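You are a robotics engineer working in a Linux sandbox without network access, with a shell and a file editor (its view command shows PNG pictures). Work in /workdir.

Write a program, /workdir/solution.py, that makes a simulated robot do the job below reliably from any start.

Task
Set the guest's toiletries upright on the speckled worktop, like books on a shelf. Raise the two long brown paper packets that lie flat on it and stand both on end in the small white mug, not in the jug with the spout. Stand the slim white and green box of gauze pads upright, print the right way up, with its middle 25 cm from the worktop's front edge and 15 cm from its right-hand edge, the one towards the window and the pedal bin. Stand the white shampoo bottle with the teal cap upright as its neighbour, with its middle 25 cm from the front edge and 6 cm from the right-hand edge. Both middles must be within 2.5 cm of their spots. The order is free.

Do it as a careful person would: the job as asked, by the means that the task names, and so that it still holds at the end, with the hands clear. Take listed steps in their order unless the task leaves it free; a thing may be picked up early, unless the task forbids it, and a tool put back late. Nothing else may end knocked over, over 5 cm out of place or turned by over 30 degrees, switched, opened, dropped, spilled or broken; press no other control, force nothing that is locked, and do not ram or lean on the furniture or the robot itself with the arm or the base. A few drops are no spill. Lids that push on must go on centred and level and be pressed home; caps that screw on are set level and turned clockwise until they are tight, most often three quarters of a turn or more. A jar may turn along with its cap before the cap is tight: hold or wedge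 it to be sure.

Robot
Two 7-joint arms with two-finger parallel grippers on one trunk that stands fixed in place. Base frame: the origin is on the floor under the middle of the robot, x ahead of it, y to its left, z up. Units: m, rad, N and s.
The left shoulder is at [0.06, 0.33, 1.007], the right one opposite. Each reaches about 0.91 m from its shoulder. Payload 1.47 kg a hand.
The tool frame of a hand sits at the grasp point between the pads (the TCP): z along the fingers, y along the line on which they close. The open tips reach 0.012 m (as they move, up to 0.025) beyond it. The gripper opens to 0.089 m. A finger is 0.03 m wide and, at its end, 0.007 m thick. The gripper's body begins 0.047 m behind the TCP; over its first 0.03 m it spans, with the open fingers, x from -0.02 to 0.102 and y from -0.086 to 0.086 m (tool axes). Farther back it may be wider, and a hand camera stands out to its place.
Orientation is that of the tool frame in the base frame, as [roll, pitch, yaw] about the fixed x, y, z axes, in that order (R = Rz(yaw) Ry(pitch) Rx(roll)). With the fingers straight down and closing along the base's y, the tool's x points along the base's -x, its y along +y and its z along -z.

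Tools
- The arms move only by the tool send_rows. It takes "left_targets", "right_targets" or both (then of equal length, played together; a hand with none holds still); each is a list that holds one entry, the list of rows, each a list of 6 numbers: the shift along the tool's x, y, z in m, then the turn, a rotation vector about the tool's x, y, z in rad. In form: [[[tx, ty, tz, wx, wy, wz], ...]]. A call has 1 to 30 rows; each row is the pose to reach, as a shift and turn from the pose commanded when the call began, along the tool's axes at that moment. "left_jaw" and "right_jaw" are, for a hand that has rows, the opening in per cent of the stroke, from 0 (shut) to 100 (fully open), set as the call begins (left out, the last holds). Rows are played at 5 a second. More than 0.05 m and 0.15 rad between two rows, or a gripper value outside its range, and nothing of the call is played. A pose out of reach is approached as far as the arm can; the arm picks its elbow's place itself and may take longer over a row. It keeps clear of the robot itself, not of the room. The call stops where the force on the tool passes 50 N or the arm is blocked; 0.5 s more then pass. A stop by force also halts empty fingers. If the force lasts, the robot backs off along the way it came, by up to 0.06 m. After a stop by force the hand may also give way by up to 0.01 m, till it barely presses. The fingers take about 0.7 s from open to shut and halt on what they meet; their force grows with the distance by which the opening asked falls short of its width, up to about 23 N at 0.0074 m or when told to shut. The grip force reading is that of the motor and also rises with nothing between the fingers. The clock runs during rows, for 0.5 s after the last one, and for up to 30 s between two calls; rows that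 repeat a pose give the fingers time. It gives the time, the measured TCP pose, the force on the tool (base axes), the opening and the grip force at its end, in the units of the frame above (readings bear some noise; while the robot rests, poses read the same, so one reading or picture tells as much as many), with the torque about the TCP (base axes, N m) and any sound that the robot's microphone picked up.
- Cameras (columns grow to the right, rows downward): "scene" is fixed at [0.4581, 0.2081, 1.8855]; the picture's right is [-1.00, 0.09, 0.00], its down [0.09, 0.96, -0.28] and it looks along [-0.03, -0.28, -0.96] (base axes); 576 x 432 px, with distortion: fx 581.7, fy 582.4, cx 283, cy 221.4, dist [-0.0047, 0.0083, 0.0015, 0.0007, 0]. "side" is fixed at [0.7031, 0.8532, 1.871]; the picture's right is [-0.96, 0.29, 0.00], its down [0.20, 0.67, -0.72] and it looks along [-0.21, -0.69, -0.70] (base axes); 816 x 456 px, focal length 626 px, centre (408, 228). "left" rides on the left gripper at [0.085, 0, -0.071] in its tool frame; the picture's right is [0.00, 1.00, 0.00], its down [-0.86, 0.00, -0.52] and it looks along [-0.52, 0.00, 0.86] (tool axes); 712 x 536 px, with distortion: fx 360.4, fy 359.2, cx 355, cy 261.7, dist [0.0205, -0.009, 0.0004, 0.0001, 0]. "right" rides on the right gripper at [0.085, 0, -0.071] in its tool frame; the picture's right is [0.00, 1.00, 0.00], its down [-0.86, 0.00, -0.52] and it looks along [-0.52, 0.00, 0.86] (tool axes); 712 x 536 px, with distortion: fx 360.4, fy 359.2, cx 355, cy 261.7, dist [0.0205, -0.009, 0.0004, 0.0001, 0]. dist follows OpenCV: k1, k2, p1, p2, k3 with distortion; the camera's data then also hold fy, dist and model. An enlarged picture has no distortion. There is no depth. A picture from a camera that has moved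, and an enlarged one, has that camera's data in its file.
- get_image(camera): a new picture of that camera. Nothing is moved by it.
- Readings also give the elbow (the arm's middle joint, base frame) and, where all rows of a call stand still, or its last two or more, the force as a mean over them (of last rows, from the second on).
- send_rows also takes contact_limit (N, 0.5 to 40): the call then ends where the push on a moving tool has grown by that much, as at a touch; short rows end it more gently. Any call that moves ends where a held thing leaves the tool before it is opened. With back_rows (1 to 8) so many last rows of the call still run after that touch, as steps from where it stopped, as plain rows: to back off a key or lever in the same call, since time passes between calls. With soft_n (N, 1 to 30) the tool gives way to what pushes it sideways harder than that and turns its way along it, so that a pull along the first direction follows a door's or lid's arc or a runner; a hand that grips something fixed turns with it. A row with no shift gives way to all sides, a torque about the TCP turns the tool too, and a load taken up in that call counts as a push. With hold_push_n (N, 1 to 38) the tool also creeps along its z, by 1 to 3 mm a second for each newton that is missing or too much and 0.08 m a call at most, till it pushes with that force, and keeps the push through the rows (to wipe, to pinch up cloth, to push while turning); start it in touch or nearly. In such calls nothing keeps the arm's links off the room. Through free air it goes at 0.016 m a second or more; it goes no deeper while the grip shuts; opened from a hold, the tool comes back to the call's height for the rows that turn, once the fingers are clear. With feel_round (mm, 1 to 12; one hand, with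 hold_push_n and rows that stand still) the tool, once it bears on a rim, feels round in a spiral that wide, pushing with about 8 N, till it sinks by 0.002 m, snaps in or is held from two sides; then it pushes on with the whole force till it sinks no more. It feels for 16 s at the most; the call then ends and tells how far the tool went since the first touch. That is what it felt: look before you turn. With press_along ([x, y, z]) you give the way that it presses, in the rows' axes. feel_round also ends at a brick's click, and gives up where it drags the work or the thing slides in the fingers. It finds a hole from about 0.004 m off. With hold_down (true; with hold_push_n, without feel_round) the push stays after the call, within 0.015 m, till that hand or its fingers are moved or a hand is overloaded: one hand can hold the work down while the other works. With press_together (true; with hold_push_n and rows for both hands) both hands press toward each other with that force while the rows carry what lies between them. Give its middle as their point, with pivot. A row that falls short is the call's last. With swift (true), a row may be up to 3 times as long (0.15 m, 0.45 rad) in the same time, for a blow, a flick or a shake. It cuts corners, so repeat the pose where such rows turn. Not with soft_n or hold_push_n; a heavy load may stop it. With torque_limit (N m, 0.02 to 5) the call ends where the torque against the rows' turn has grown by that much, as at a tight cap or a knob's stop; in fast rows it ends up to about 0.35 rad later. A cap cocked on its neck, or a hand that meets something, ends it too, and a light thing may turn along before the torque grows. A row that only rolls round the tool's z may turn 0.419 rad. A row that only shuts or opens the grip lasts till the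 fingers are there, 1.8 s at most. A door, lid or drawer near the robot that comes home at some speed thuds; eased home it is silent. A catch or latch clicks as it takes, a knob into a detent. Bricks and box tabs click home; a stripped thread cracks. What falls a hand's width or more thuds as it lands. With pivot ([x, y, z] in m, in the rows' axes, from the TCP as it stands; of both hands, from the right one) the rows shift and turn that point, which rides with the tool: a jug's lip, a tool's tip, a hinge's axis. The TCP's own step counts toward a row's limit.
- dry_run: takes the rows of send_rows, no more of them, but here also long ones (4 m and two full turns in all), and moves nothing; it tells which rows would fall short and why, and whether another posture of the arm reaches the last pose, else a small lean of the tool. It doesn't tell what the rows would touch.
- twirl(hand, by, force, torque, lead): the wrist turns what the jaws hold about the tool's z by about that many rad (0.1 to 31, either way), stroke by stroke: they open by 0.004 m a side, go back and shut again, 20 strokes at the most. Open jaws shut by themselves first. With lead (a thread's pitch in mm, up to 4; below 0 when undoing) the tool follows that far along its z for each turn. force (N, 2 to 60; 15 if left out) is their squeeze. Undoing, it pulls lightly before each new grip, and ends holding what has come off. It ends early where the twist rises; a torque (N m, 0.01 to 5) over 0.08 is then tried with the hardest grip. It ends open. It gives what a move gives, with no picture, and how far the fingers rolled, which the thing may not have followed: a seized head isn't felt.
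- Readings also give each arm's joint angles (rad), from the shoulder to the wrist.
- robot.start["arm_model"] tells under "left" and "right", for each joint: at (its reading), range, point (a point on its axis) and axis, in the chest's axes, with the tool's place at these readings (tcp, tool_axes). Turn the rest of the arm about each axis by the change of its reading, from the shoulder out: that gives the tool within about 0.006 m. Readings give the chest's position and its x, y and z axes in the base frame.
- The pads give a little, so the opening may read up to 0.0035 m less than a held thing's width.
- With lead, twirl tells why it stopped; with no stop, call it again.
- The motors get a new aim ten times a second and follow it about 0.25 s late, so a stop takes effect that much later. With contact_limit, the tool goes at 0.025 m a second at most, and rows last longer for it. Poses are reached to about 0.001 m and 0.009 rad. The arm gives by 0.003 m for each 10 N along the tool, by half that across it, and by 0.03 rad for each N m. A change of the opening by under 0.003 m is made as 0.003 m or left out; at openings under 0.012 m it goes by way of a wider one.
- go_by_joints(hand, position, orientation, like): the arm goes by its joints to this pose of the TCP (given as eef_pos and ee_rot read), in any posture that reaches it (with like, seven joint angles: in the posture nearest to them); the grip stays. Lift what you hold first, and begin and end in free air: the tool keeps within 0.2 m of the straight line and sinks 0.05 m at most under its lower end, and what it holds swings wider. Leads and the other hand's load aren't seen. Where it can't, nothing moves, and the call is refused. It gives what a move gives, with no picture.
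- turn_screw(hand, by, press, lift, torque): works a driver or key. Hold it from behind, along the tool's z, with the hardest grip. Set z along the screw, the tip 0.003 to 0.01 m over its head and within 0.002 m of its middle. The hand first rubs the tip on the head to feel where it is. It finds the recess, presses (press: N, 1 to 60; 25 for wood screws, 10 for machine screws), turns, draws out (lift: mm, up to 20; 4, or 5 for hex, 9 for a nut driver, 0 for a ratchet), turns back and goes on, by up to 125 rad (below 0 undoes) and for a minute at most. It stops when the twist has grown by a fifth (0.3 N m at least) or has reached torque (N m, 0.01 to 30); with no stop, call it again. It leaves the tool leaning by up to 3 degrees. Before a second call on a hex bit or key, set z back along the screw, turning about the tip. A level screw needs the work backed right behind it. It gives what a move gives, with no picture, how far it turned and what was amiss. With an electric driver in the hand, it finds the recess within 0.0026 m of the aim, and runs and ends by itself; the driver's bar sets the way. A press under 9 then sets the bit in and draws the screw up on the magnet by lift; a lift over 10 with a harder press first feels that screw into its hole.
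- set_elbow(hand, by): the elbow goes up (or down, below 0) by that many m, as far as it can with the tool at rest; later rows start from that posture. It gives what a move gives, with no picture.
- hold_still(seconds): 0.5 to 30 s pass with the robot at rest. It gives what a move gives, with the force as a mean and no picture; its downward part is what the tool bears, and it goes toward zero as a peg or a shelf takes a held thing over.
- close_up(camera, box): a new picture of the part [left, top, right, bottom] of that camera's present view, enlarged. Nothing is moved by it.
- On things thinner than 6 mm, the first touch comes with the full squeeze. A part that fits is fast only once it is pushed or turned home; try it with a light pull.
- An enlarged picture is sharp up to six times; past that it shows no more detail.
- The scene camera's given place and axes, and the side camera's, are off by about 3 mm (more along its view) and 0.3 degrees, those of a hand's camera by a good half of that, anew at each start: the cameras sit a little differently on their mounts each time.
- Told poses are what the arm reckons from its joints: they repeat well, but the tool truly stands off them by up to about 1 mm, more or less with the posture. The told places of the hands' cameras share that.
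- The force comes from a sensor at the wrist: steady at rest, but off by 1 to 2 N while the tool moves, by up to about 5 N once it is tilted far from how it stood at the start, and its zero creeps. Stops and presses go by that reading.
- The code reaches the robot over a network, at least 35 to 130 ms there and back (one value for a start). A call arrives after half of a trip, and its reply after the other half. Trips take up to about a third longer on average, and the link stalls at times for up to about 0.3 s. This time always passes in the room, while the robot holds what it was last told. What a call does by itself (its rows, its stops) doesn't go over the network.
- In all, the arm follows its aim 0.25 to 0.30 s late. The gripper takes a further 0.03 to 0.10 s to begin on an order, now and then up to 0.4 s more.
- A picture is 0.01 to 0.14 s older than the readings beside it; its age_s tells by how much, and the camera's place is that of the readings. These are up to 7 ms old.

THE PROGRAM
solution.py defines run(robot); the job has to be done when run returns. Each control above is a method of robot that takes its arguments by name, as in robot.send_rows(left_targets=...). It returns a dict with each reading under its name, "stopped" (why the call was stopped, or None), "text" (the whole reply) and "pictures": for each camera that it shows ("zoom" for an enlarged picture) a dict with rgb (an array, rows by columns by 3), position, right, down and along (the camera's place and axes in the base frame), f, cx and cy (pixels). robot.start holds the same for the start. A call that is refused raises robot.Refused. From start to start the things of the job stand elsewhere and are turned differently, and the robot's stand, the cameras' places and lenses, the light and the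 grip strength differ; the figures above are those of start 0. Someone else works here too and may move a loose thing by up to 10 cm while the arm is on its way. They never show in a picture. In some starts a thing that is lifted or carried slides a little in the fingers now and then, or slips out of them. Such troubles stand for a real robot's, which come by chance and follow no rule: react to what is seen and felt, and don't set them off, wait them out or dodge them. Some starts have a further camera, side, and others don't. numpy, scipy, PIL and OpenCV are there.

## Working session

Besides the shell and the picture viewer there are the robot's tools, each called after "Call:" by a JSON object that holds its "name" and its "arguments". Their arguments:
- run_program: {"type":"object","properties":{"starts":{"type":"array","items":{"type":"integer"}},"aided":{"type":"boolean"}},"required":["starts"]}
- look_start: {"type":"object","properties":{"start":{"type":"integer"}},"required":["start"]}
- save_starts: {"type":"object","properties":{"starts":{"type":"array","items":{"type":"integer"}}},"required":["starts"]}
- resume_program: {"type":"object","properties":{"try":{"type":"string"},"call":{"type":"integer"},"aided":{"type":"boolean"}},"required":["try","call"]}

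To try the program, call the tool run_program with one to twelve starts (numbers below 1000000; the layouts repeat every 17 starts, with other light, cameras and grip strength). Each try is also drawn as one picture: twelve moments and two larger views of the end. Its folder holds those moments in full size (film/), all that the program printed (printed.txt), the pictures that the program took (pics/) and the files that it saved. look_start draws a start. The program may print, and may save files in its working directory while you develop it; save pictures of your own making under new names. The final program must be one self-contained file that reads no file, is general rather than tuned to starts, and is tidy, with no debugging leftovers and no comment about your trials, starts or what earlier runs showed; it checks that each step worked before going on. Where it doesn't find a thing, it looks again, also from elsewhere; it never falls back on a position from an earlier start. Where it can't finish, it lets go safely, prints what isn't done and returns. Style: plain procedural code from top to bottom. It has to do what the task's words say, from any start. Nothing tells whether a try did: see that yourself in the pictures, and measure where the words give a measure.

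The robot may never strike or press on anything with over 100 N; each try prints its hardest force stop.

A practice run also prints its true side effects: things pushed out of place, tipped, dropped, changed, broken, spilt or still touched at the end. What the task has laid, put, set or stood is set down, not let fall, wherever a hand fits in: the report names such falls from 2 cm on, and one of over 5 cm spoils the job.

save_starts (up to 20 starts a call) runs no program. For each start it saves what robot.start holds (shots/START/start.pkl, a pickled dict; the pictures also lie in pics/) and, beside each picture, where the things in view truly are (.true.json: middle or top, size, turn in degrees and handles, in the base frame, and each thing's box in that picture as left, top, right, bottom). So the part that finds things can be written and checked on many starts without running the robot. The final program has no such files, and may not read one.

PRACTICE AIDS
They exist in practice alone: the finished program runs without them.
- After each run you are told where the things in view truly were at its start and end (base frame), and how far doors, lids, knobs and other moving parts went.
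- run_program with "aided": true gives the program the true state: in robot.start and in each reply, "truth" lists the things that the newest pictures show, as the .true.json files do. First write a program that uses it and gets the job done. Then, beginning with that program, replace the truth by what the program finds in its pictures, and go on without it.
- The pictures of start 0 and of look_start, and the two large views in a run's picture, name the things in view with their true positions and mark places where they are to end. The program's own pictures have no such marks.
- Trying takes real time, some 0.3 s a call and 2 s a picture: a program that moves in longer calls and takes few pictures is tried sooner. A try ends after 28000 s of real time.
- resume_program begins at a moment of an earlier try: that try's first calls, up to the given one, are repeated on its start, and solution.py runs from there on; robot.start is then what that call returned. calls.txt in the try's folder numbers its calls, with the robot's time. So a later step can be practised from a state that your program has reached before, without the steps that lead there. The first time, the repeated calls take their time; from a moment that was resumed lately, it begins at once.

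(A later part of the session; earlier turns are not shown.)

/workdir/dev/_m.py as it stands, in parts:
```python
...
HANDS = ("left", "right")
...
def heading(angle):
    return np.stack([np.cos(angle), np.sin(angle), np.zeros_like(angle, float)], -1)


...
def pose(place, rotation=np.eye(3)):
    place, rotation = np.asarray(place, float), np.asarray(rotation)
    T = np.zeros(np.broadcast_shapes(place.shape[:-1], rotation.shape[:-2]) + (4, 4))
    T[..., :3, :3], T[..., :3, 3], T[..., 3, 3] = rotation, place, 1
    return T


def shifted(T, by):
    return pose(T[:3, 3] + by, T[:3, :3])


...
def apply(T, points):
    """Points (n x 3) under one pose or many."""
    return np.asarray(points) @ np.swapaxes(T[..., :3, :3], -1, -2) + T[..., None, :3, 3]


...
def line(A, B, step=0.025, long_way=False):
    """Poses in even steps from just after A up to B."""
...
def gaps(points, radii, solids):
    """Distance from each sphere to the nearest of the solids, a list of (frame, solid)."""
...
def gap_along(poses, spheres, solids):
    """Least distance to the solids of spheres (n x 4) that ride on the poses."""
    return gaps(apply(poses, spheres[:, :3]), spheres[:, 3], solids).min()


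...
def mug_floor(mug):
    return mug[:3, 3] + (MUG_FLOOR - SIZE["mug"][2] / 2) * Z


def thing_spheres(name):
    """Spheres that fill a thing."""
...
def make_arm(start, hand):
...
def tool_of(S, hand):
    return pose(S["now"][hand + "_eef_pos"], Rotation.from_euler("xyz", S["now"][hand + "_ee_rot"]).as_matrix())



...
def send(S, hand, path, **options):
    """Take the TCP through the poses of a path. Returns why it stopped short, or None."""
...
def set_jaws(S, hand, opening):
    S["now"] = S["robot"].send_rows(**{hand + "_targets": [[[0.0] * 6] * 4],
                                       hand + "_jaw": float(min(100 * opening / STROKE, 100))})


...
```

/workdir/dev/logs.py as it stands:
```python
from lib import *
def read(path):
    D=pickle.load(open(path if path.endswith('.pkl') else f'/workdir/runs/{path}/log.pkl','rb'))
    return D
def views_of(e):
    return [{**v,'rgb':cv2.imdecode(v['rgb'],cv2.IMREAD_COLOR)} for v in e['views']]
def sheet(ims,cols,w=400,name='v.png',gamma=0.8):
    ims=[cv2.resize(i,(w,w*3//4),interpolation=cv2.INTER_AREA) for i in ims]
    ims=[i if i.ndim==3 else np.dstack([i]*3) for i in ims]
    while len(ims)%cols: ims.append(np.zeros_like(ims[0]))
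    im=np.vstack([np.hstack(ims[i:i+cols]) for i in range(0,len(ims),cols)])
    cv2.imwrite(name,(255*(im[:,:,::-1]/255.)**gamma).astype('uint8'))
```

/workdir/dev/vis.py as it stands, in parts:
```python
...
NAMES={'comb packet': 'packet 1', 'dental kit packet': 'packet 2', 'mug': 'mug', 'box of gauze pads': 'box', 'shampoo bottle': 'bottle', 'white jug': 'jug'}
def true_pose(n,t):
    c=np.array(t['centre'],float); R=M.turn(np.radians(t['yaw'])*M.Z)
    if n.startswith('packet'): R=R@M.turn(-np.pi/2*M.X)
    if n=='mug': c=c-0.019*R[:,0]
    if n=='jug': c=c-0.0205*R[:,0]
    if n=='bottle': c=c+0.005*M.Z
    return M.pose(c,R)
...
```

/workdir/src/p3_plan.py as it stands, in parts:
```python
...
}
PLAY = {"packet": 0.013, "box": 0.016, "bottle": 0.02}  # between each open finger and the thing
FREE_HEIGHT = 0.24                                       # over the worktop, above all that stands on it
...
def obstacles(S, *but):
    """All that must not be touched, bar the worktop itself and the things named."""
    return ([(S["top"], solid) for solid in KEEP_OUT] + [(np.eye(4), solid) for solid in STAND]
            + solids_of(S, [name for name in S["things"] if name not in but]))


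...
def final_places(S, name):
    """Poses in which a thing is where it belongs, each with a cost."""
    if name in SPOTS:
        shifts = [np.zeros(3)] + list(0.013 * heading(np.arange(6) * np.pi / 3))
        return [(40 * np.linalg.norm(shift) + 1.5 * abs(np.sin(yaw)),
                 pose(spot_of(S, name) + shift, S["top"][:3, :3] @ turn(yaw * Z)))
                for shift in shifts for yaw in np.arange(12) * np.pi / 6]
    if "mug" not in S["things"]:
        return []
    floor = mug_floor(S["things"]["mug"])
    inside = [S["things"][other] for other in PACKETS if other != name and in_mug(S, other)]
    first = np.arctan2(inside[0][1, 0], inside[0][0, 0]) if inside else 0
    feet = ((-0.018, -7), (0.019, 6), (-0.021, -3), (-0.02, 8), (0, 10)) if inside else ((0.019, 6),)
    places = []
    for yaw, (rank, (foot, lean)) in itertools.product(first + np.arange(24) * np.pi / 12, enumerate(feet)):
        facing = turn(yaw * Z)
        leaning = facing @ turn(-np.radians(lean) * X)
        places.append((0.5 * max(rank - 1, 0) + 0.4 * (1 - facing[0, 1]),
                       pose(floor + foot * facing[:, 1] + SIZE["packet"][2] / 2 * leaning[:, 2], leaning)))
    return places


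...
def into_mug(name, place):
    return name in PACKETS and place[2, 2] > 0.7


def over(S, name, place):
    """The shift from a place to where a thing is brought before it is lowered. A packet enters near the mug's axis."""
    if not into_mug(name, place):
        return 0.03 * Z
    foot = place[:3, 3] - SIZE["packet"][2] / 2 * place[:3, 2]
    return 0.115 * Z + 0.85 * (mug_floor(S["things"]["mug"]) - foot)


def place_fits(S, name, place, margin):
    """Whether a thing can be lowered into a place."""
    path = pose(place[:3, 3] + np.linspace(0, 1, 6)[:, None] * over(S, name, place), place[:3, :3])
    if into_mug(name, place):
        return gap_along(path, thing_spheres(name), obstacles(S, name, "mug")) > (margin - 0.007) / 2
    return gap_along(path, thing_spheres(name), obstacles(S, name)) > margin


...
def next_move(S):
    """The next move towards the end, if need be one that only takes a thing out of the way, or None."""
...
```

```bash
cd /workdir/dev; cat hook.py build.py x1.py v12.py vis.py; cat ../runs/012_start34/notes.txt | tail -40
```

```text
# ---- development hook
import pickle as _pk, time as _tm
np.set_printoptions(precision=3, suppress=True, linewidth=200)
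_LOG = []; _TR = {}; _LINES = []; _D = {}
_NAMES = {'comb packet': 'packet 1', 'dental kit packet': 'packet 2', 'mug': 'mug', 'box of gauze pads': 'box', 'shampoo bottle': 'bottle', 'white jug': 'jug'}
def _say(*a): _LINES.append(' '.join(str(x) for x in a))
class _Spy:
    def __init__(self, r): self.r = r; self.start = r.start; self.Refused = r.Refused; self.n = 0; self.note(r.start)
    def note(self, out):
        for t in out.get('truth') or []:
            if t['name'] in _NAMES and t['centre'][2] < 1.3: _TR[t['name']] = t
        _D['truth'] = out.get('truth')
    def __getattr__(self, k):
        def f(**kw):
            self.n += 1
            try: out = getattr(self.r, k)(**kw)
            except self.Refused as e:
                _say('  REFUSED', k, e); raise
            self.note(out)
            if out.get('stopped'): _say('  stop', self.n, k, out['stopped'][:75], '|', [out[h + '_eef_pos'] for h in HANDS if h + '_targets' in kw or kw.get('hand') == h])
            if k == 'go_by_joints':
                e = np.abs(np.array(out[kw['hand'] + '_joint angles']) - kw['like']).max()
                if e > 0.06: _say('  joints off', kw['hand'], np.array(kw['like']), out[kw['hand'] + '_joint angles'])
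            return out
        return f
_take_view = take_view
def take_view(S, hand):
    v = _take_view(S, hand); v['hand'] = hand; v['truth'] = _D['truth']; v['call'] = S['robot'].n
    return v
def _record(S, views, search):
    import copy
    e = {'views': [{k: (cv2.imencode('.png', x)[1] if k == 'rgb' else x) for k, x in v.items() if k in ('pose', 'f', 'centre', 'size', 'rgb', 'robot', 'hand', 'truth', 'call')} for v in views],
         'search': search, 'things': copy.deepcopy(S['things']), 'held': S['held'], 'top': S['top'].copy(), 'truth': copy.deepcopy(_TR),
         'now': {k: v for k, v in S['now'].items() if k not in ('pictures', 'text', 'truth', 'arm_model')}}
    _LOG.append(e); return e
def _true_pose(n, t):
    c = np.array(t['centre'], float); R = turn(np.radians(t['yaw']) * Z)
    if n.startswith('packet'): R = R @ turn(-np.pi / 2 * X)
    if n == 'mug': c = c - 0.019 * R[:, 0]
    if n == 'jug': c = c - 0.0205 * R[:, 0]
    if n == 'bottle': c = c + 0.005 * Z
    return pose(c, R)
_next_move = next_move
def next_move(S):
    t = _tm.process_time(); p = _next_move(S)
    if p:
        g = p['grasp']; a = g['thing'] @ g['on']; e = p['place'] @ g['on']
        az = lambda T: np.degrees(np.arctan2(T[1, 2], T[0, 2])); tl = lambda T: np.degrees(np.arccos(-T[2, 2])) * (1 if T[2, 0] >= 0 else -1)
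        _say(f"PLAN call {S['robot'].n} {p['name']}:{p['hand']} az{az(a):.0f}/{tl(a):.0f}->{az(e):.0f}/{tl(e):.0f} spare={p['spare']} {_tm.process_time()-t:.0f}s")
    else: _say('PLAN none')
    _D.setdefault('plans', []).append((p['name'] + ('*' if p['spare'] else '')) if p else 'none')
    return p
_take = take
def take(S, plan):
    r = _take(S, plan); h = plan['hand']; _say(' take', r, S['now'][h + '_opening'], S['now'][h + '_grasp_force'], 'call', S['robot'].n)
    if not r: _D['plans'][-1] += '(x)'
    return r
_set_down = set_down
def set_down(S, hand, tool):
    r = _set_down(S, hand, tool); _say(' set_down', r, 'dz %.4f' % (tool_of(S, hand)[2, 3] - tool[2, 3]), 'F', S['now'][hand + '_wrist_force'], 'open', S['now'][hand + '_opening'], 'call', S['robot'].n); return r
_stands_well = stands_well
def stands_well(S, name, place, slack):
    r = _stands_well(S, name, place, slack); T = S['things'][name]
    if not r: _D['plans'][-1] += '(again)'
    _say(' stands_well', r, 'bottom %.4f' % (T[2, 3] - half_height(name, T) - 0.77), 'off', np.round(apart(T, place), 3)); return r
def _report(S, e, tag):
    import copy; e['after'] = copy.deepcopy(S['things']); out = []
    for n in THINGS:
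        if n not in S['things']: out.append(n + ':NONE'); continue
        T = S['things'][n]; f = S['fits'].get(n); held = bool(S['held']) and S['held'][0] == n; x = ''
        if n in e['things'] and not e['search'] and apart(T, e['things'][n])[0] > 0.008: x += ' MOVED%.0f' % (1000 * apart(T, e['things'][n])[0])
        c = [np.linalg.norm(_true_pose(m, _TR[k])[:3, 3] - T[:3, 3]) * 1000 for k, m in _NAMES.items() if k in _TR and kind_of(m) == kind_of(n)]
        if c and (min(c) > 6 or held): x += ' err%.0f' % min(c)
        if e['search'] and (T[2, 2] < 0.99 if n not in PACKETS else abs(T[2, 1]) < 0.99): x += ' lean%.0f' % np.degrees(np.arccos(min(1, abs(T[2, 2])))) + ('in' if n in PACKETS and in_mug(S, n) else '')
        if f and (f['score'] < SCORES[kind_of(n)][1] or x): x += ' (%.2f,%d)' % (f['score'], f['shown'])
        if x: out.append(('H:' if held else '') + n + x)
    _say('  ', tag, len(_LOG) - 1, 'call', S['robot'].n, ' | '.join(out))
_find_things = find_things
def find_things(S, views):
    e = _record(S, views, True); S['fits'] = {}; _find_things(S, views); _report(S, e, 'S%d' % len(views))
    if len(views) > 4: _D.setdefault('plans', []).append('<more views>')
_follow_things = follow_things
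def follow_things(S, views):
    e = _record(S, views, False); S['fits'] = {}; g = _follow_things(S, views); _report(S, e, 'w' + (' GONE ' + str(g) if g else ''))
    if g: _D['plans'][-1] += '(gone %s)' % g[0]
    return g
_holds = holds
def holds(S, hand, name, width):
    r = _holds(S, hand, name, width)
    if not r: _say(' not held', name, S['now'][hand + '_opening']); _D['plans'][-1] += '(lost)'
    return r
_run = run
def run(robot):
    spy = _Spy(robot); t = _tm.process_time()
    try: _run(spy)
    finally:
        _pk.dump({'log': _LOG, 'start': {k: v for k, v in robot.start.items() if k != 'pictures'}}, open('log.pkl', 'wb'))
        open('notes.txt', 'w').write('\n'.join(_LINES) + '\n')
        print(_D.get('plans'), 'cpu %.0f' % (_tm.process_time() - t), 'looks', len(_LOG))
import sys,os
W='/workdir/'
def text(parts): return ''.join(open(W+'src/'+p).read() for p in parts if os.path.exists(W+'src/'+p))
PARTS=['p1_base.py','p2_vision.py','p3_plan.py','p4_act.py']
def module(parts=PARTS):
    import types
    open(W+'dev/_m.py','w').write(text(parts))
    sys.path.insert(0,W+'dev'); import _m; return _m
if __name__=='__main__':
    extra=''.join('\n\n'+open(W+'dev/'+a).read() for a in sys.argv[1:])
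    open(W+'solution.py','w').write(text(PARTS)+extra)
def run(robot):
    S={"robot": robot, "now": robot.start}
    hand='right'; out_lines=[]
    def truth():
        out=robot.get_image(camera='scene'); D={}
        for t in out['truth']:
            if t['centre'][2]>0.7 if 'centre' in t else False: D[t['name']]=t
        m=D['mug']; axis=np.array(m['centre'])-0.019*heading(np.radians(m['yaw']))
        t=D['comb packet']; c=np.array(t['centre']); az=(t['yaw']+90-15+90)%180-90+15
        d=heading(np.radians(float(az))); lean=abs(90-t['tilt'])*np.sign((c-axis)@d)
        R=turn(np.radians(az-90)*Z)@turn(-np.radians(lean)*X)
        return pose(c,R),axis,lean,az
    T,axis,lean,az=truth(); on=np.linalg.inv(T)@tool_of(S,hand); print(on[:3,3].round(4))
    on[0,3]=0
    variants=[(-0.02,-4,0),(-0.02,-5,0.001),(-0.016,-8,0.001),(0.021,4,0.001),(0.019,6,0.001),(-0.018,-7,0)]
    res={v:[] for v in variants}; dice=np.random.default_rng(1)
    for k in range(42):
        v=variants[k%len(variants)]
        F=turn(np.radians(15-90)*Z); L=F@turn(-np.radians(v[1])*X)
        floor=np.r_[axis[:2]+dice.normal(size=2)*0.001,0.777]
        place=pose(floor+v[0]*F[:,1]+0.095*L[:,2],L)@on
        send(S,hand,through([tool_of(S,hand),shifted(tool_of(S,hand),0.006*Z),shifted(place,0.015*Z)],0.01))
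        lower(S,hand,shifted(place,-0.008*Z)); dz=tool_of(S,hand)[2,3]-place[2,3]; F0=S['now'][hand+'_wrist_force']
        if v[2]: send(S,hand,line(tool_of(S,hand),shifted(tool_of(S,hand),v[2]*Z)))
        set_jaws(S,hand,0.065)
        T,axis,lean,az=truth(); res[v].append((int(lean),round(dz*1000,1)))
        if abs(lean)>40 or T[2,3]<0.84: break
        g=T@on
        send(S,hand,through([tool_of(S,hand),shifted(g,-0.02*g[:3,2]),shifted(g,0.002*g[:3,2])],0.01))
        set_jaws(S,hand,0.0337)
        if S['now'][hand+'_opening']<0.0355: print('missed'); break
    for v in variants: print(v,[(a,float(b)) for a,b in res[v]])
from vis import *
# crops round a thing for chosen looks: run:index,...
rows=[];row=[]
name=sys.argv[1]
for a in sys.argv[2:]:
    r,idx=a.split(':'); L=read(r)['log']
    for i in map(int,idx.split(',')):
        e=L[i]; T=e['after'][name]; T=M.shifted(T,0.05*M.Z) if name=='mug' else T
        for v in views_of(e): row.append(u8((crop(v,T,v['rgb'],0.13,300)/255.)**0.75))
n=6
while len(row)%n: row.append(np.zeros_like(row[0]))
tile([row[i:i+n] for i in range(0,len(row),n)])
import build; M=build.module()
from logs import *
import glob,time,sys
np.set_printoptions(precision=3,suppress=True,linewidth=200)
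def prep(e,S):
    S['held']=e['held']; S['top']=e['top']
    return [M.add_cues(S,v['hand'],v) for v in views_of(e)]
def newS(): return {'white':{h:(0.15,0.0) for h in M.HANDS},'held':None}
def draw(v,things,cover=None):
    im=v['rgb'].copy()
    for n,T in things.items():
        vv=M.covered([v],things,n)[0]; E,C=M.LOOKS[M.kind_of(n)]
        sf=np.linalg.inv(v['pose'])@T[None]; eye=M.local(T,v['pose'][:3,3])
        one=((eye-E[:,:3])*E[:,6:9]).sum(1)>0; oth=((eye-E[:,:3])*E[:,9:12]).sum(1)>0
        _,pt,px,_=M.visible(vv,sf,E[:,:3],((one^oth)|(one&(E[:,12]>0)))[None])
        for p in px: cv2.circle(im,tuple(np.rint(p).astype(int)),1,(255,0,0),-1)
    if cover: 
        c=M.cover(v,{},()); im[(c<9)&(cv2.dilate(c,np.ones((3,3)))>=9)]=(255,255,0)
    return im
def err(n,A,B):
    k=M.kind_of(n); F=M.HALF_TURNS[:{'packet':4,'box':2,'bottle':2}.get(k,1)]
    return 1000*np.linalg.norm(A[:3,3]-B[:3,3]),np.degrees(min(M.apart(A@f,B)[1] for f in F))
RUNS=['007_start0','007_start5']+[f'008_start{s}' for s in (18,20,21,26,27,28,29,31)]
NAMES={'comb packet': 'packet 1', 'dental kit packet': 'packet 2', 'mug': 'mug', 'box of gauze pads': 'box', 'shampoo bottle': 'bottle', 'white jug': 'jug'}
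def true_pose(n,t):
    c=np.array(t['centre'],float); R=M.turn(np.radians(t['yaw'])*M.Z)
    if n.startswith('packet'): R=R@M.turn(-np.pi/2*M.X)
    if n=='mug': c=c-0.019*R[:,0]
    if n=='jug': c=c-0.0205*R[:,0]
    if n=='bottle': c=c+0.005*M.Z
    return M.pose(c,R)
def truths(L):
    cur={}; out=[]
    for e in L:
        for v in e['views']:
            for t in v['truth'] or []:
                if t['name'] in NAMES and t['centre'][2]>0.6 and t['centre'][2]<1.3: cur[NAMES[t['name']]]=t
        out.append(dict(cur))
    return out
def crop(v,T,im,r=0.085,n=220):
    p,d=M.project(v,T[:3,3][None]); h=r*v['f']/d[0]; A=np.array([[n/2/h,0,n/2-p[0,0]*n/2/h],[0,n/2/h,n/2-p[0,1]*n/2/h]])
    return cv2.warpAffine(im,A,(n,n),flags=cv2.INTER_CUBIC)
def tile(rows,name='v.png'):
    im=np.vstack([np.hstack([i if i.ndim==3 else np.dstack([i]*3) for i in r]) for r in rows]); cv2.imwrite(name,im[:,:,::-1])
u8=lambda a:(np.clip(a,0,1)*255).astype('uint8')
   w 6 call 34 H:box err4 (0.53,52)
 stands_well True bottom 0.0038 off [0.004 0.009]
   S4 7 call 49 
PLAN call 49 bottle:right az96/-45->0/-45 spare=False 0s
   w 8 call 54 
   w 9 call 57 
   w 10 call 61 
 take True 0.0452 27.9 call 62
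   w 11 call 65 H:bottle err2 (0.68,57)
   w 12 call 69 H:bottle err6 (0.69,57)
  stop 71 send_rows stopped in row 8 (right hand): the force on the tool changed by as much as  | [[0.5731, -0.2303, 0.9064]]
 set_down True dz 0.0052 F [0.0, -0.9, -3.5] open 0.0432 call 71
   w 13 call 73 H:bottle err5 (0.67,57)
 stands_well True bottom 0.0053 off [0.006 0.01 ]
   S4 14 call 87 
PLAN call 87 packet 1:left az-16/35->-15/-49 spare=False 0s
   w 15 call 93 
   w 16 call 96 
   w 17 call 100 
 take True 0.0384 11.0 call 101
   w 18 call 104 H:packet 1 err3 (0.79,61)
   w 19 call 108 H:packet 1 err6 (0.71,56) | mug (0.44,53)
   w 20 call 111 H:packet 1 err9 (0.72,54)
  stop 113 send_rows stopped in row 25 (left hand): the force on the tool changed by as much as  | [[0.6795, 0.0233, 0.9149]]
 set_down True dz 0.0031 F [-0.1, -0.2, 0.4] open 0.0384 call 113
   w 21 call 115 H:packet 1 err5 (0.65,39)
 stands_well True bottom 0.0040 off [0.004 0.084]
  joints off left [ 0.602 -0.187 -0.026  2.004 -0.433  0.707 -0.813] [0.527, -0.188, 0.042, 2.005, -0.408, 0.7, -0.827]
   S4 22 call 131 packet 1 err8 lean33in (0.80,145)
PLAN none
   S4 23 call 143 packet 1 lean33in (0.82,146)
  joints off left [ 1.313 -0.516 -0.006  2.226 -0.751  1.291  1.473] [1.248, -0.515, 0.044, 2.227, -0.724, 1.276, 1.454]
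  joints off left [-0.007 -0.041  0.038  1.668  0.646  1.426 -0.997] [0.059, -0.04, -0.028, 1.667, 0.646, 1.428, -0.995]
   S8 24 call 158 packet 1 lean31in (0.83,293)
PLAN none
   S4 25 call 170 packet 1 lean32in (0.82,146)
  joints off left [ 1.313 -0.516 -0.006  2.226 -0.751  1.291  1.473] [1.246, -0.518, 0.044, 2.231, -0.724, 1.269, 1.452]
  joints off left [-0.007 -0.041  0.038  1.668  0.646  1.426 -0.997] [0.115, -0.038, -0.082, 1.665, 0.642, 1.428, -1.0]
   S8 26 call 186 packet 1 lean32in (0.84,293)
PLAN none
```

```bash
cd /workdir/dev; sed -n 108,122p ../runs/012_start34/calls.txt | cut -c1-220
cat > x2.py <<'EOF'
np.set_printoptions(precision=4, suppress=True, linewidth=200)
def run(robot):
    S={"robot": robot, "now": robot.start}
    hand=min(HANDS,key=lambda h:S['now'][h+'_opening'])
    def truth(tag):
        out=robot.get_image(camera='scene'); D={}
        for t in out['truth']:
            if 'centre' in t and 0.7<t['centre'][2]<1.3: D[t['name']]=t
        m=D['mug']; axis=np.array(m['centre'])-0.019*heading(np.radians(m['yaw']))
        for n in ('comb packet','dental kit packet'):
            t=D.get(n)
            if t and t['centre'][2]>0.8: print(tag,n,'rel',np.array(t['centre'])-axis*(1,1,0),'yaw',t['yaw'],'tilt',t['tilt'],'F',S['now'][hand+'_wrist_force'],S['now'][hand+'_opening'])
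    truth('before'); print(tool_of(S,hand))
    send(S, hand, shifted(tool_of(S, hand), 0.001 * Z)[None]); truth('eased')
    set_jaws(S,hand,0.065); truth('open')
    for k in range(3):
        robot.hold_still(seconds=1.0); truth('wait')
    T=tool_of(S,hand)
    send(S,hand,line(T,shifted(T,-0.07*T[:3,2]),0.015)); truth('back')
EOF
python build.py x2.py
```

```text
108 181.9 s close_up
109 184.3 s send_rows
110 184.5 s close_up
111 184.6 s close_up
112 186.5 s send_rows
113 192.6 s send_rows
114 192.7 s close_up
115 192.9 s close_up
116 194.3 s send_rows
117 196.2 s send_rows
118 199.1 s send_rows
119 201.0 s send_rows
120 203.6 s go_by_joints
121 206.2 s go_by_joints
122 206.3 s close_up
```

Call:
{"name": "resume_program", "arguments": {"try": "012_start34", "call": 115, "aided": true}}

```text
start 34: the program ran to its end; ended at 203 s after 13 calls; force stops 0; side effects: none; picture: runs/013_start34/film.png
truly, at the start (base frame, m): dental kit packet middle [0.489, 0.103, 0.776], turned 92.0 degrees; mug middle [0.664, 0.041, 0.817], turned 100.0 degrees; comb packet middle [0.428, -0.065, 0.774], turned -106.0 degrees; shampoo bottle middle [0.356, -0.22, 0.867], turned -90.0 degrees; wash cupboard worktop top [0.609, -0.062, 0.77], turned -90.0 degrees; box of gauze pads middle [0.46, -0.155, 0.822], turned 0.0 degrees; shampoo bottle flip lid middle [0.356, -0.22, 0.97], turned to -0.0 degrees (shut 0.0, open 150.0); white jug middle [0.45, 0.242, 0.843], turned -60.0 degrees; kettle lid middle [0.711, 0.279, 0.985], turned to -0.0 degrees (shut 0.0, open 82.0); kettle switch middle [0.613, 0.227, 0.808], turned to 0.0 degrees (shut 0.0, open 14.0); sponge middle [0.565, 0.25, 0.786]
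truly, at the end (base frame, m): dental kit packet middle [0.489, 0.103, 0.776], turned 92.0 degrees; mug middle [0.664, 0.041, 0.817], turned 100.0 degrees; comb packet middle [0.69, 0.018, 0.857], turned 76.0 degrees; shampoo bottle middle [0.582, -0.227, 0.867], turned 178.0 degrees; wash cupboard worktop top [0.609, -0.062, 0.77], turned -90.0 degrees; box of gauze pads middle [0.584, -0.139, 0.822], turned -1.0 degrees; lid middle [0.8, 0.0, 1.036], turned -90.0 degrees; laundry detergent middle [0.8, 0.0, 0.911], turned -90.0 degrees; kettle switch middle [0.613, 0.227, 0.808], turned to 0.0 degrees (shut 0.0, open 14.0); kettle lid middle [0.711, 0.279, 0.985], turned to -0.0 degrees (shut 0.0, open 82.0); kettle middle [0.71, 0.251, 0.884], turned -90.0 degrees; kettle plug middle [0.876, 0.16, 0.94], turned -90.0 degrees; shampoo bottle flip lid middle [0.582, -0.226, 0.97], turned to -0.0 degrees (shut 0.0, open 150.0); sponge middle [0.565, 0.25, 0.786]; kettle cord middle [0.846, 0.179, 0.813]; white jug middle [0.45, 0.242, 0.843], turned -60.0 degrees
truly, parts that move: shampoo bottle flip lid turns from 0 (shut) to 150 (open) degrees: -0 at the start, -0 to -0 on the way, -0 at the end; kettle lid turns from 0 (shut) to 82 (open) degrees: -0 at the start, -0 to -0 on the way, -0 at the end; kettle switch turns from 0 (shut) to 14 (open) degrees: 0 at the start, 0 to 0 on the way, 0 at the end; shower gel bottle flip lid turns from 0 (shut) to 150 (open) degrees: -0 at the start, -0 to -0 on the way, -0 at the end; wash cupboard drawer slides from 0 (shut) to 415 (open) mm: 0 at the start, 0 to 0 on the way, 0 at the end
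before comb packet rel [ 0.0287 -0.0033  0.87  ] yaw 74.0 tilt 78 F [-0.1, -0.1, 0.4] 0.0384
[[-0.6622  0.2634  0.7015  0.6794]
 [ 0.1702  0.9646 -0.2016  0.0235]
 [-0.7298 -0.0141 -0.6835  0.9152]
 [ 0.      0.      0.      1.    ]]
eased comb packet rel [ 0.0277 -0.0033  0.871 ] yaw 74.0 tilt 78 F [0.2, -0.1, 0.4] 0.0384
open comb packet rel [ 0.0227 -0.0043  0.857 ] yaw 76.0 tilt 57 F [0.4, 0.0, 0.2] 0.0648
wait comb packet rel [ 0.0227 -0.0043  0.857 ] yaw 76.0 tilt 57 F [0.4, 0.0, 0.2] 0.0648
wait comb packet rel [ 0.0227 -0.0043  0.857 ] yaw 76.0 tilt 57 F [0.4, 0.0, 0.2] 0.0648
wait comb packet rel [ 0.0227 -0.0043  0.857 ] yaw 76.0 tilt 57 F [0.4, 0.0, 0.2] 0.0648
back comb packet rel [ 0.0227 -0.0043  0.857 ] yaw 76.0 tilt 57 F [-0.1, -0.2, 0.4] 0.0648
```

```bash
cd /workdir/dev; cat logs.py; cat > w1.py <<'EOF'
from vis import *
for r in sys.argv[1:]:
    L=read(r)['log']; print(r); on0=None
    for i,e in enumerate(L):
        if not(e['held'] and e['held'][0].startswith('packet')): on0=None; continue
        n,h=e['held']; tool=M.tool_of({'now':e['now']},h)
        if on0 is None: on0=np.linalg.inv(e['things'][n])@tool
        P=tool@np.linalg.inv(on0); A=e['after'][n]
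        t=min([e['truth'][k] for k in('comb packet','dental kit packet')],key=lambda t:np.linalg.norm(np.array(t['centre'])-A[:3,3]))
        m=e['truth']['mug']; ax=np.array(m['centre'])-0.019*M.heading(np.radians(m['yaw']))
        tl=lambda T:np.degrees(np.arccos(abs(T[2,1])))
        print(' ',i,n,t['name'][:4],'true tilt',t['tilt'],'prior %.1f est %.1f'%(tl(P),tl(A)),'prior err',1000*(P[:3,3]-t['centre'])@A[:3,:3],'est err',1000*(A[:3,3]-t['centre'])@A[:3,:3],'mug err',1000*(e['after']['mug'][:3,3]-ax)@A[:3,:3])
EOF
python w1.py 012_start34 012_start35 012_start37 012_start40 012_start45 012_start46 | sed 's/\([0-9]\.[0-9]\)[0-9]*/\1/g'
```

```text
from lib import *
def read(path):
    D=pickle.load(open(path if path.endswith('.pkl') else f'/workdir/runs/{path}/log.pkl','rb'))
    return D
def views_of(e):
    return [{**v,'rgb':cv2.imdecode(v['rgb'],cv2.IMREAD_COLOR)} for v in e['views']]
def sheet(ims,cols,w=400,name='v.png',gamma=0.8):
    ims=[cv2.resize(i,(w,w*3//4),interpolation=cv2.INTER_AREA) for i in ims]
    ims=[i if i.ndim==3 else np.dstack([i]*3) for i in ims]
    while len(ims)%cols: ims.append(np.zeros_like(ims[0]))
    im=np.vstack([np.hstack(ims[i:i+cols]) for i in range(0,len(ims),cols)])
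    cv2.imwrite(name,(255*(im[:,:,::-1]/255.)**gamma).astype('uint8'))
012_start34
  18 packet 1 comb true tilt 0 prior 0.3 est 1.7 prior err [ 1.4 -2.3  0.2] est err [ 1.2 -1.5  1.8] mug err [ 2.3 -0.5  2.1]
  19 packet 1 comb true tilt 86 prior 83.8 est 85.7 prior err [-0.3 -3.0  0.7] est err [-0.3 -4.7  2.8] mug err [-2.8 -1.4  0.4]
  20 packet 1 comb true tilt 84 prior 81.9 est 84.1 prior err [ 0.1 -3.2  0.7] est err [ 1.3 -6.3   5.8] mug err [-2.4 -2.1  0.2]
  21 packet 1 comb true tilt 78 prior 81.9 est 79.3 prior err [0.7 0.4 0.4] est err [ 1.1 -4.4 -1.0] mug err [-1.6 -2.3  0.0]
012_start35
  15 packet 1 comb true tilt 0 prior 0.2 est 1.0 prior err [ 1.4 -1.3 -1.5 ] est err [ 1.9  1.5 -3.1] mug err [ 1.2  -0.4 -0.4]
  16 packet 1 comb true tilt 86 prior 82.7 est 85.8 prior err [-0.1  -5.8  2.6] est err [ 2.2  -2.8  5.4] mug err [-1.3  -0.0  0.4]
  17 packet 1 comb true tilt 81 prior 80.9 est 81.9 prior err [-0.3 -1.7  1.5] est err [ 0.2 -1.4 -0.0] mug err [ 0.0 -0.6  0.4]
012_start37
  18 packet 1 dent true tilt 1 prior 0.1 est 1.5 prior err [0.1 0.4 0.1] est err [ 0.6 -0.9  0.1] mug err [ 0.2 -0.4  0.5]
  19 packet 1 dent true tilt 83 prior 83.0 est 83.5 prior err [ 0.4  0.4  -1.0] est err [ 0.2 -0.6  1.9] mug err [-0.4 -0.5   0.4]
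  20 packet 1 dent true tilt 83 prior 83.6 est 84.3 prior err [ 0.8 -0.2 -0.8] est err [ 0.4 -0.8  0.6  ] mug err [ 1.2 -6.1 -0.1]
  25 packet 2 comb true tilt 1 prior 0.3 est 1.1 prior err [ 0.0 -0.7  0.6] est err [1.0 0.3 2.2] mug err [ 1.4 -0.5  0.9  ]
  26 packet 2 comb true tilt 98 prior 81.7 est 81.2 prior err [ 0.3  -1.0  0.7] est err [ 1.5 -2.4 -0.5] mug err [-0.6  1.6  0.2]
  27 packet 2 comb true tilt 96 prior 83.4 est 82.9 prior err [ 0.2 -1.6  1.2] est err [ 1.1 -2.4 -0.3 ] mug err [1.6  0.8 0.4]
012_start40
  18 packet 1 dent true tilt 1 prior 0.5 est 0.8 prior err [1.5 0.9 0.5] est err [1.0 0.4 0.3] mug err [ 1.5 -0.4  1.1]
  19 packet 1 dent true tilt 88 prior 84.2 est 87.5 prior err [-0.5 -1.7  3.7] est err [-0.4  1.8  3.4 ] mug err [-1.8 -0.2  0.5]
  20 packet 1 dent true tilt 84 prior 80.6 est 84.1 prior err [-0.6 -1.0  3.3 ] est err [-1.0   2.6  4.0] mug err [1.7 4.7 1.0]
012_start45
  4 packet 1 comb true tilt 0 prior 0.4 est 1.2 prior err [ 0.0 -1.9 -0.6 ] est err [ 0.3 -1.5 -2.2] mug err [-0.0 -0.4 -0.2]
  5 packet 1 comb true tilt 85 prior 85.7 est 85.1 prior err [-1.4 -1.6  0.0] est err [-1.5  1.3  0.0] mug err [0.1 0.1 0.5]
  6 packet 1 comb true tilt 84 prior 84.6 est 84.0 prior err [-1.5 -2.2 -0.2] est err [-1.6  0.7  -0.2] mug err [-0.8 -0.7  0.4]
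  11 packet 2 dent true tilt 0 prior 0.3 est 0.9 prior err [-0.5   1.5  0.2] est err [ 1.3 -2.1 -0.1] mug err [ 1.7 -0.4 -1.7]
  12 packet 2 dent true tilt 97 prior 82.0 est 84.0 prior err [-1.2  0.7  0.5] est err [0.8 1.0 2.2] mug err [-1.3  2.1  0.2]
  13 packet 2 dent true tilt 98 prior 81.1 est 80.6 prior err [-1.5  1.1 -0.4] est err [0.6 6.1 1.6 ] mug err [-0.7  2.3  0.1]
012_start46
  15 packet 1 dent true tilt 0 prior 0.2 est 2.1 prior err [0.9 0.5 0.4] est err [2.9 2.4 0.3 ] mug err [ 3.4 -0.6 -2.7]
  16 packet 1 dent true tilt 86 prior 81.9 est 85.8 prior err [ 0.5 -2.4  0.4] est err [ 2.7 -2.4  0.0] mug err [-3.3  2.8  0.7 ]
  17 packet 1 dent true tilt 76 prior 80.2 est 76.9 prior err [-0.0  3.0 -0.8] est err [ 2.3 -0.7 -0.0] mug err [-1.4  0.4  0.6]
```

```bash
cd /workdir/dev; python - <<'EOF'
p='../src/p3_plan.py'; s=open(p).read()
s=s.replace('''    feet = ((-0.018, -7), (0.019, 6), (-0.021, -3), (-0.02, 8), (0, 10)) if inside else ((0.019, 6),)
    places = []
''','''    feet, places = FEET if inside else FEET[:1], []
''')
s=s.replace('''PLAY = {''','''# Where a packet's foot goes, from the mug's axis, and its lean in degrees; above 0 is away from the hand.
FEET = ((0.021, 3), (-0.021, -3), (-0.02, 8), (0, 10))
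PLAY = {''')
s=s.replace('''    """Whether a thing can be lowered into a place."""
    path = pose(place[:3, 3] + np.linspace(0, 1, 6)[:, None] * over(S, name, place), place[:3, :3])
    if into_mug(name, place):
        return gap_along(path, thing_spheres(name), obstacles(S, name, "mug")) > (margin - 0.007) / 2
    return gap_along(path, thing_spheres(name), obstacles(S, name)) > margin
''','''    """Whether a thing can be lowered into a place. Deep in the mug, a packet pushes the other's foot aside."""
    path = pose(place[:3, 3] + np.linspace(0, 1, 6)[:, None] * over(S, name, place), place[:3, :3])
    body = thing_spheres(name)
    if not into_mug(name, place):
        return gap_along(path, body, obstacles(S, name)) > margin
    points = apply(path, body[:, :3])
    room = gaps(points, body[:, 3], obstacles(S, name, "mug"))
    return room[points[..., 2] > mug_floor(S["things"]["mug"])[2] + 0.06].min() > (margin - 0.007) / 2
''')
open(p,'w').write(s)
EOF
cat t8.py world.py; cat > w2.py <<'EOF'
from vis import *
for r in sys.argv[1:]:
    D=read(r); e=D['log'][-1]; st=D['start']
    S={'now':e['now'],'arm':{h:M.make_arm(st,h) for h in M.HANDS},'top':e['top'],'things':e['after'],'held':None,'tries':dict.fromkeys(M.TO_DO,0)}
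    t=time.time(); p=M.next_move(S)
    if p:
        T=np.linalg.inv(M.pose(M.mug_floor(S['things']['mug'])))@p['place']; a=p['place']@p['grasp']['on']
        print(r,p['name'],p['hand'],p['spare'],'foot',(T[:3,3]-0.096*T[:3,2])@T[:3,:3],'z',T[:3,2],'first z',S['things']['packet 1'][:3,2],'tool z',a[:3,2],'%.0fs'%(time.time()-t))
    else: print(r,None)
EOF
export OMP_NUM_THREADS=1 OPENBLAS_NUM_THREADS=1; python w2.py 012_start34 012_start35 012_start40 012_start46; grep -n -B8 -A3 "take False" ../runs/012_start46/notes.txt | cut -c1-200
```

```text
import build; M=build.module()
from world import *
import time,sys,collections
np.set_printoptions(precision=2,suppress=True,linewidth=200)
def to_posts(S):
    for h in M.HANDS: set_joints(M,S,h,M.viewpoint_postures(S,h,0)[0])
def desc(S,p):
    g=p['grasp']; t=g['thing']@g['on']; e=p['place']@g['on']
    az=lambda T: np.degrees(np.arctan2(T[1,2],T[0,2])); tl=lambda T: np.degrees(np.arccos(-T[2,2]))*(1 if T[2,0]>=0 else -1)
    return f"{p['name']}:{p['hand'][0]} c{g['cost']:.1f} az{az(t):.0f}/{tl(t):.0f}->{az(e):.0f}/{tl(e):.0f}"
def solve(S):
    S['tries']=collections.Counter(); out=[]
    for k in range(9):
        if all(M.is_done(S,n) for n in('box','bottle')+M.PACKETS): return True,out
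        t=time.time(); p=M.next_move(S)
        if not p: out.append('NONE %.0fs'%(time.time()-t)); return False,out
        S['things'][p['name']]=p['place']
        out.append(desc(S,p)+('' if M.is_done(S,p['name']) else ' PARK')+' %.0fs'%(time.time()-t))
    return False,out
if __name__=='__main__':
  for s in map(int,sys.argv[1:]):
    S=state(M,s)
    for i in (1,0):
        for h in M.HANDS:
            q=M.viewpoint_postures(S,h,i)[0]; r=M.route(S,h,q)
            if r is None or len(r)>1: print('route',h,i,r and len(r))
            set_joints(M,S,h,q)
    ok,out=solve(S); print(s,ok,' | '.join(out),flush=True)
from lib import *
def true_things(M,T):
    th={}
    for n,k in(('packet 1','comb packet'),('packet 2','dental kit packet'),('mug','mug'),('box','box of gauze pads'),('bottle','shampoo bottle'),('jug','white jug')):
        if k not in T: continue
        t=T[k]; c=np.array(t['centre'],float); R=M.turn(np.radians(t['yaw'])*M.Z)
        if n.startswith('packet'): R=R@M.turn(-np.pi/2*M.X)
        if n=='mug': c=c-0.019*R[:,0]
        if n=='jug': c=c-0.0205*R[:,0]
        if n=='bottle': c=c+0.005*M.Z
        th[n]=M.pose(c,R)
    return th
def true_top(M,T):
    w=T['wash cupboard worktop']['top']; return M.pose((w[0]-0.273,w[1]-0.23,0.77))
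def set_joints(M,S,h,q):
    T=M.tool_at(S['arm'][h],q); S['now']=dict(S['now'])
    S['now'][h+'_joint angles']=q; S['now'][h+'_eef_pos']=T[:3,3]; S['now'][h+'_ee_rot']=Rot.from_matrix(T[:3,:3]).as_euler('xyz')
def state(M,s):
    st,T=load(s)
    S={'now':{k:v for k,v in st.items() if k!='pictures'},'arm':{h:M.make_arm(st,h) for h in M.HANDS},'top':true_top(M,T),'things':true_things(M,T)}
    if 'jug' not in S['things']: S['things']['jug']=S['top']@M.pose((0.106,0.548,0.0725),M.turn(np.radians(-60)*M.Z))
    return S
012_start34 packet 2 right False foot [ 0.    -0.021  0.001] z [-0.05  -0.015  0.999] first z [ 0.518 -0.129  0.845] tool z [ 0.713  0.209 -0.669] 0s
012_start35 packet 2 right False foot [ 0.    -0.021  0.001] z [-0.051  0.013  0.999] first z [ 0.535 -0.104  0.838] tool z [ 0.72  -0.182 -0.669] 0s
012_start40 packet 2 right False foot [-0.    -0.021  0.001] z [-0.051 -0.013  0.999] first z [0.386 0.364 0.848] tool z [ 0.899  0.226 -0.375] 0s
012_start46 packet 2 left False foot [ 0.    -0.021  0.001] z [-0.051 -0.014  0.999] first z [ 0.509 -0.024  0.86 ] tool z [ 0.819  0.219 -0.53 ] 25s
13- stands_well True bottom 0.0036 off [0.004 0.014]
14-   S4 7 call 49 box err7 (0.48,147)
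15-PLAN call 49 bottle:right az90/60->-0/60 spare=False 0s
16-  joints off right [-0.916 -0.322  0.395  2.14   1.01   1.33  -1.93 ] [-0.846, -0.309, 0.337, 2.14, 0.995, 1.316, -1.929]
17-  joints off right [-1.452  0.03   1.154  2.101  0.948  1.525 -2.178] [-1.199, 0.017, 0.894, 2.101, 0.958, 1.536, -2.189]
18-   w 8 call 54 box err7 (0.44,66) | packet 2 (0.61,57)
19-   w 9 call 57 box err7 (0.45,80) | packet 2 (0.66,38)
20-   w 10 call 61 box err7 (0.41,52)
21: take False 0.084 0.0 call 61
22-  joints off left [-0.934 -0.268 -0.063  1.966  1.014  2.072 -1.942] [-0.871, -0.269, -0.115, 1.967, 1.007, 2.059, -1.932]
23-   S4 11 call 77 
24-PLAN call 77 packet 1:left az-1/25->-30/-59 spare=False 0s
```

```bash
cd /workdir/dev; cat > w3.py <<'EOF'
from vis import *
r=sys.argv[1]; n=sys.argv[2]; L=read(r)['log']; k=[a for a,b in NAMES.items() if b==n][0]
for i in map(int,sys.argv[3:]):
    e=L[i]; A=e['after'][n]; t=e['truth'][k]; T=true_pose(n,t)
    print(i,1000*(A[:3,3]-T[:3,3]),'yaw est %.1f true %.1f'%(np.degrees(np.arctan2(A[1,0],A[0,0])),t['yaw']),[e['now'][h+'_eef_pos'] for h in M.HANDS])
EOF
python w3.py 012_start46 bottle 7 8 9 10 11; python w3.py 012_start46 box 6 7 8 9 10 11;  sed -n 24,70p ../runs/012_start46/notes.txt | cut -c1-170
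```

```text
7 [1.903 3.241 0.5  ] yaw est 90.5 true -90.0 [[0.3761, 0.4282, 1.2141], [0.4132, -0.3357, 1.1647]]
8 [0.497 0.989 0.5  ] yaw est 92.2 true -90.0 [[0.3758, 0.4277, 1.2142], [0.4912, -0.2569, 1.028]]
9 [0.654 0.504 0.5  ] yaw est 91.9 true -90.0 [[0.3758, 0.4277, 1.2142], [0.4924, -0.2586, 0.934]]
10 [1.616 0.995 0.5  ] yaw est 100.1 true -90.0 [[0.3758, 0.4277, 1.2142], [0.4911, -0.198, 0.8993]]
11 [1.491 3.453 0.5  ] yaw est 88.8 true -90.0 [[0.3761, 0.4285, 1.2142], [0.4131, -0.3365, 1.1649]]
6 [4.318 5.532 2.446] yaw est 59.5 true 60.0 [[0.3502, 0.4386, 1.2145], [0.597, -0.0965, 0.8816]]
7 [2.452 6.381 0.5  ] yaw est 59.7 true 60.0 [[0.3761, 0.4282, 1.2141], [0.4132, -0.3357, 1.1647]]
8 [2.452 6.381 0.5  ] yaw est 59.7 true 60.0 [[0.3758, 0.4277, 1.2142], [0.4912, -0.2569, 1.028]]
9 [4.251 5.007 0.5  ] yaw est 57.1 true 60.0 [[0.3758, 0.4277, 1.2142], [0.4924, -0.2586, 0.934]]
10 [4.251 5.007 0.5  ] yaw est 57.1 true 60.0 [[0.3758, 0.4277, 1.2142], [0.4911, -0.198, 0.8993]]
11 [2.6   5.321 0.5  ] yaw est 59.5 true 60.0 [[0.3761, 0.4285, 1.2142], [0.4131, -0.3365, 1.1649]]
PLAN call 77 packet 1:left az-1/25->-30/-59 spare=False 0s
  joints off left [ 1.266 -0.633 -0.562  2.454 -0.734  1.01   1.055] [1.197, -0.607, -0.51, 2.457, -0.688, 0.981, 1.023]
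   w 12 call 84 
   w 13 call 87 jug err6 (0.53,66)
   w 14 call 91 packet 2 (0.68,30) | jug err6 (0.50,51)
 take True 0.0385 10.8 call 92
   w 15 call 95 H:packet 1 err4 (0.78,59) | jug err6 (0.48,59)
   w 16 call 99 H:packet 1 err4 (0.76,54) | packet 2 (0.65,18) | jug err6 (0.53,73)
  stop 101 send_rows stopped in row 26 (left hand): the force on the tool changed by as much as  | [[0.7037, 0.0752, 0.91]]
 set_down True dz -0.0027 F [0.1, -0.7, 1.2] open 0.0385 call 101
   w 17 call 103 H:packet 1 err2 (0.70,33) | packet 2 (0.63,18) | jug err6 (0.55,65)
 stands_well True bottom 0.0071 off [0.004 0.124]
   S4 18 call 118 box err7 (0.47,148) | packet 1 lean30in (0.78,124)
PLAN call 118 bottle:right az89/60->-0/60 spare=False 0s
  joints off right [-1.008 -0.271  0.505  2.218  1.028  1.594 -1.915] [-0.941, -0.26, 0.447, 2.22, 1.018, 1.578, -1.908]
  joints off right [-1.427 -0.024  1.101  2.126  0.991  1.545 -2.193] [-1.351, -0.019, 1.026, 2.126, 0.988, 1.541, -2.194]
   w 19 call 123 box err7 (0.43,66) | packet 2 (0.61,56)
   w 20 call 126 packet 2 (0.67,37)
   w 21 call 130 
 take True 0.0433 27.8 call 131
   w 22 call 134 H:bottle err1 (0.58,84)
   w 23 call 137 H:bottle err7 (0.61,78) | packet 2 (0.68,37)
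  stop 139 send_rows stopped in row 10 (right hand): the force on the tool changed by as much as | [[0.5677, -0.1819, 0.9008]]
 set_down True dz -0.0020 F [-0.3, 0.4, -2.2] open 0.0433 call 139
   w 24 call 141 box err6 (0.48,64) | H:bottle err6 (0.60,77)
 stands_well True bottom -0.0030 off [0.003 0.023]
   S4 25 call 156 box err7 (0.46,121) | packet 1 err6 lean29in (0.78,136)
PLAN none
   S4 26 call 168 box err7 (0.46,121) | packet 1 err6 lean31in (0.78,136)
  joints off left [ 1.252 -0.674  0.     2.341 -0.734  1.285  1.398] [1.183, -0.677, 0.044, 2.347, -0.703, 1.255, 1.372]
  joints off left [-0.113 -0.025  0.036  1.639  0.648  1.501 -1.076] [-0.028, -0.026, -0.047, 1.639, 0.648, 1.499, -1.077]
  joints off left [-0.481 -0.147 -0.055  1.803  0.831  1.786 -1.51 ] [-0.415, -0.148, -0.113, 1.806, 0.824, 1.777, -1.506]
   S8 27 call 184 packet 1 lean31in (0.81,279)
PLAN none
   S4 28 call 196 box err7 (0.47,121) | packet 1 lean31in (0.77,136)
  joints off left [ 1.252 -0.674  0.     2.341 -0.734  1.285  1.398] [1.185, -0.677, 0.045, 2.347, -0.707, 1.257, 1.377]
  joints off left [-0.113 -0.025  0.036  1.639  0.648  1.501 -1.076] [-0.009, -0.026, -0.066, 1.642, 0.648, 1.497, -1.075]
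   S8 29 call 212 packet 1 err6 lean31in (0.80,279)
PLAN none
```

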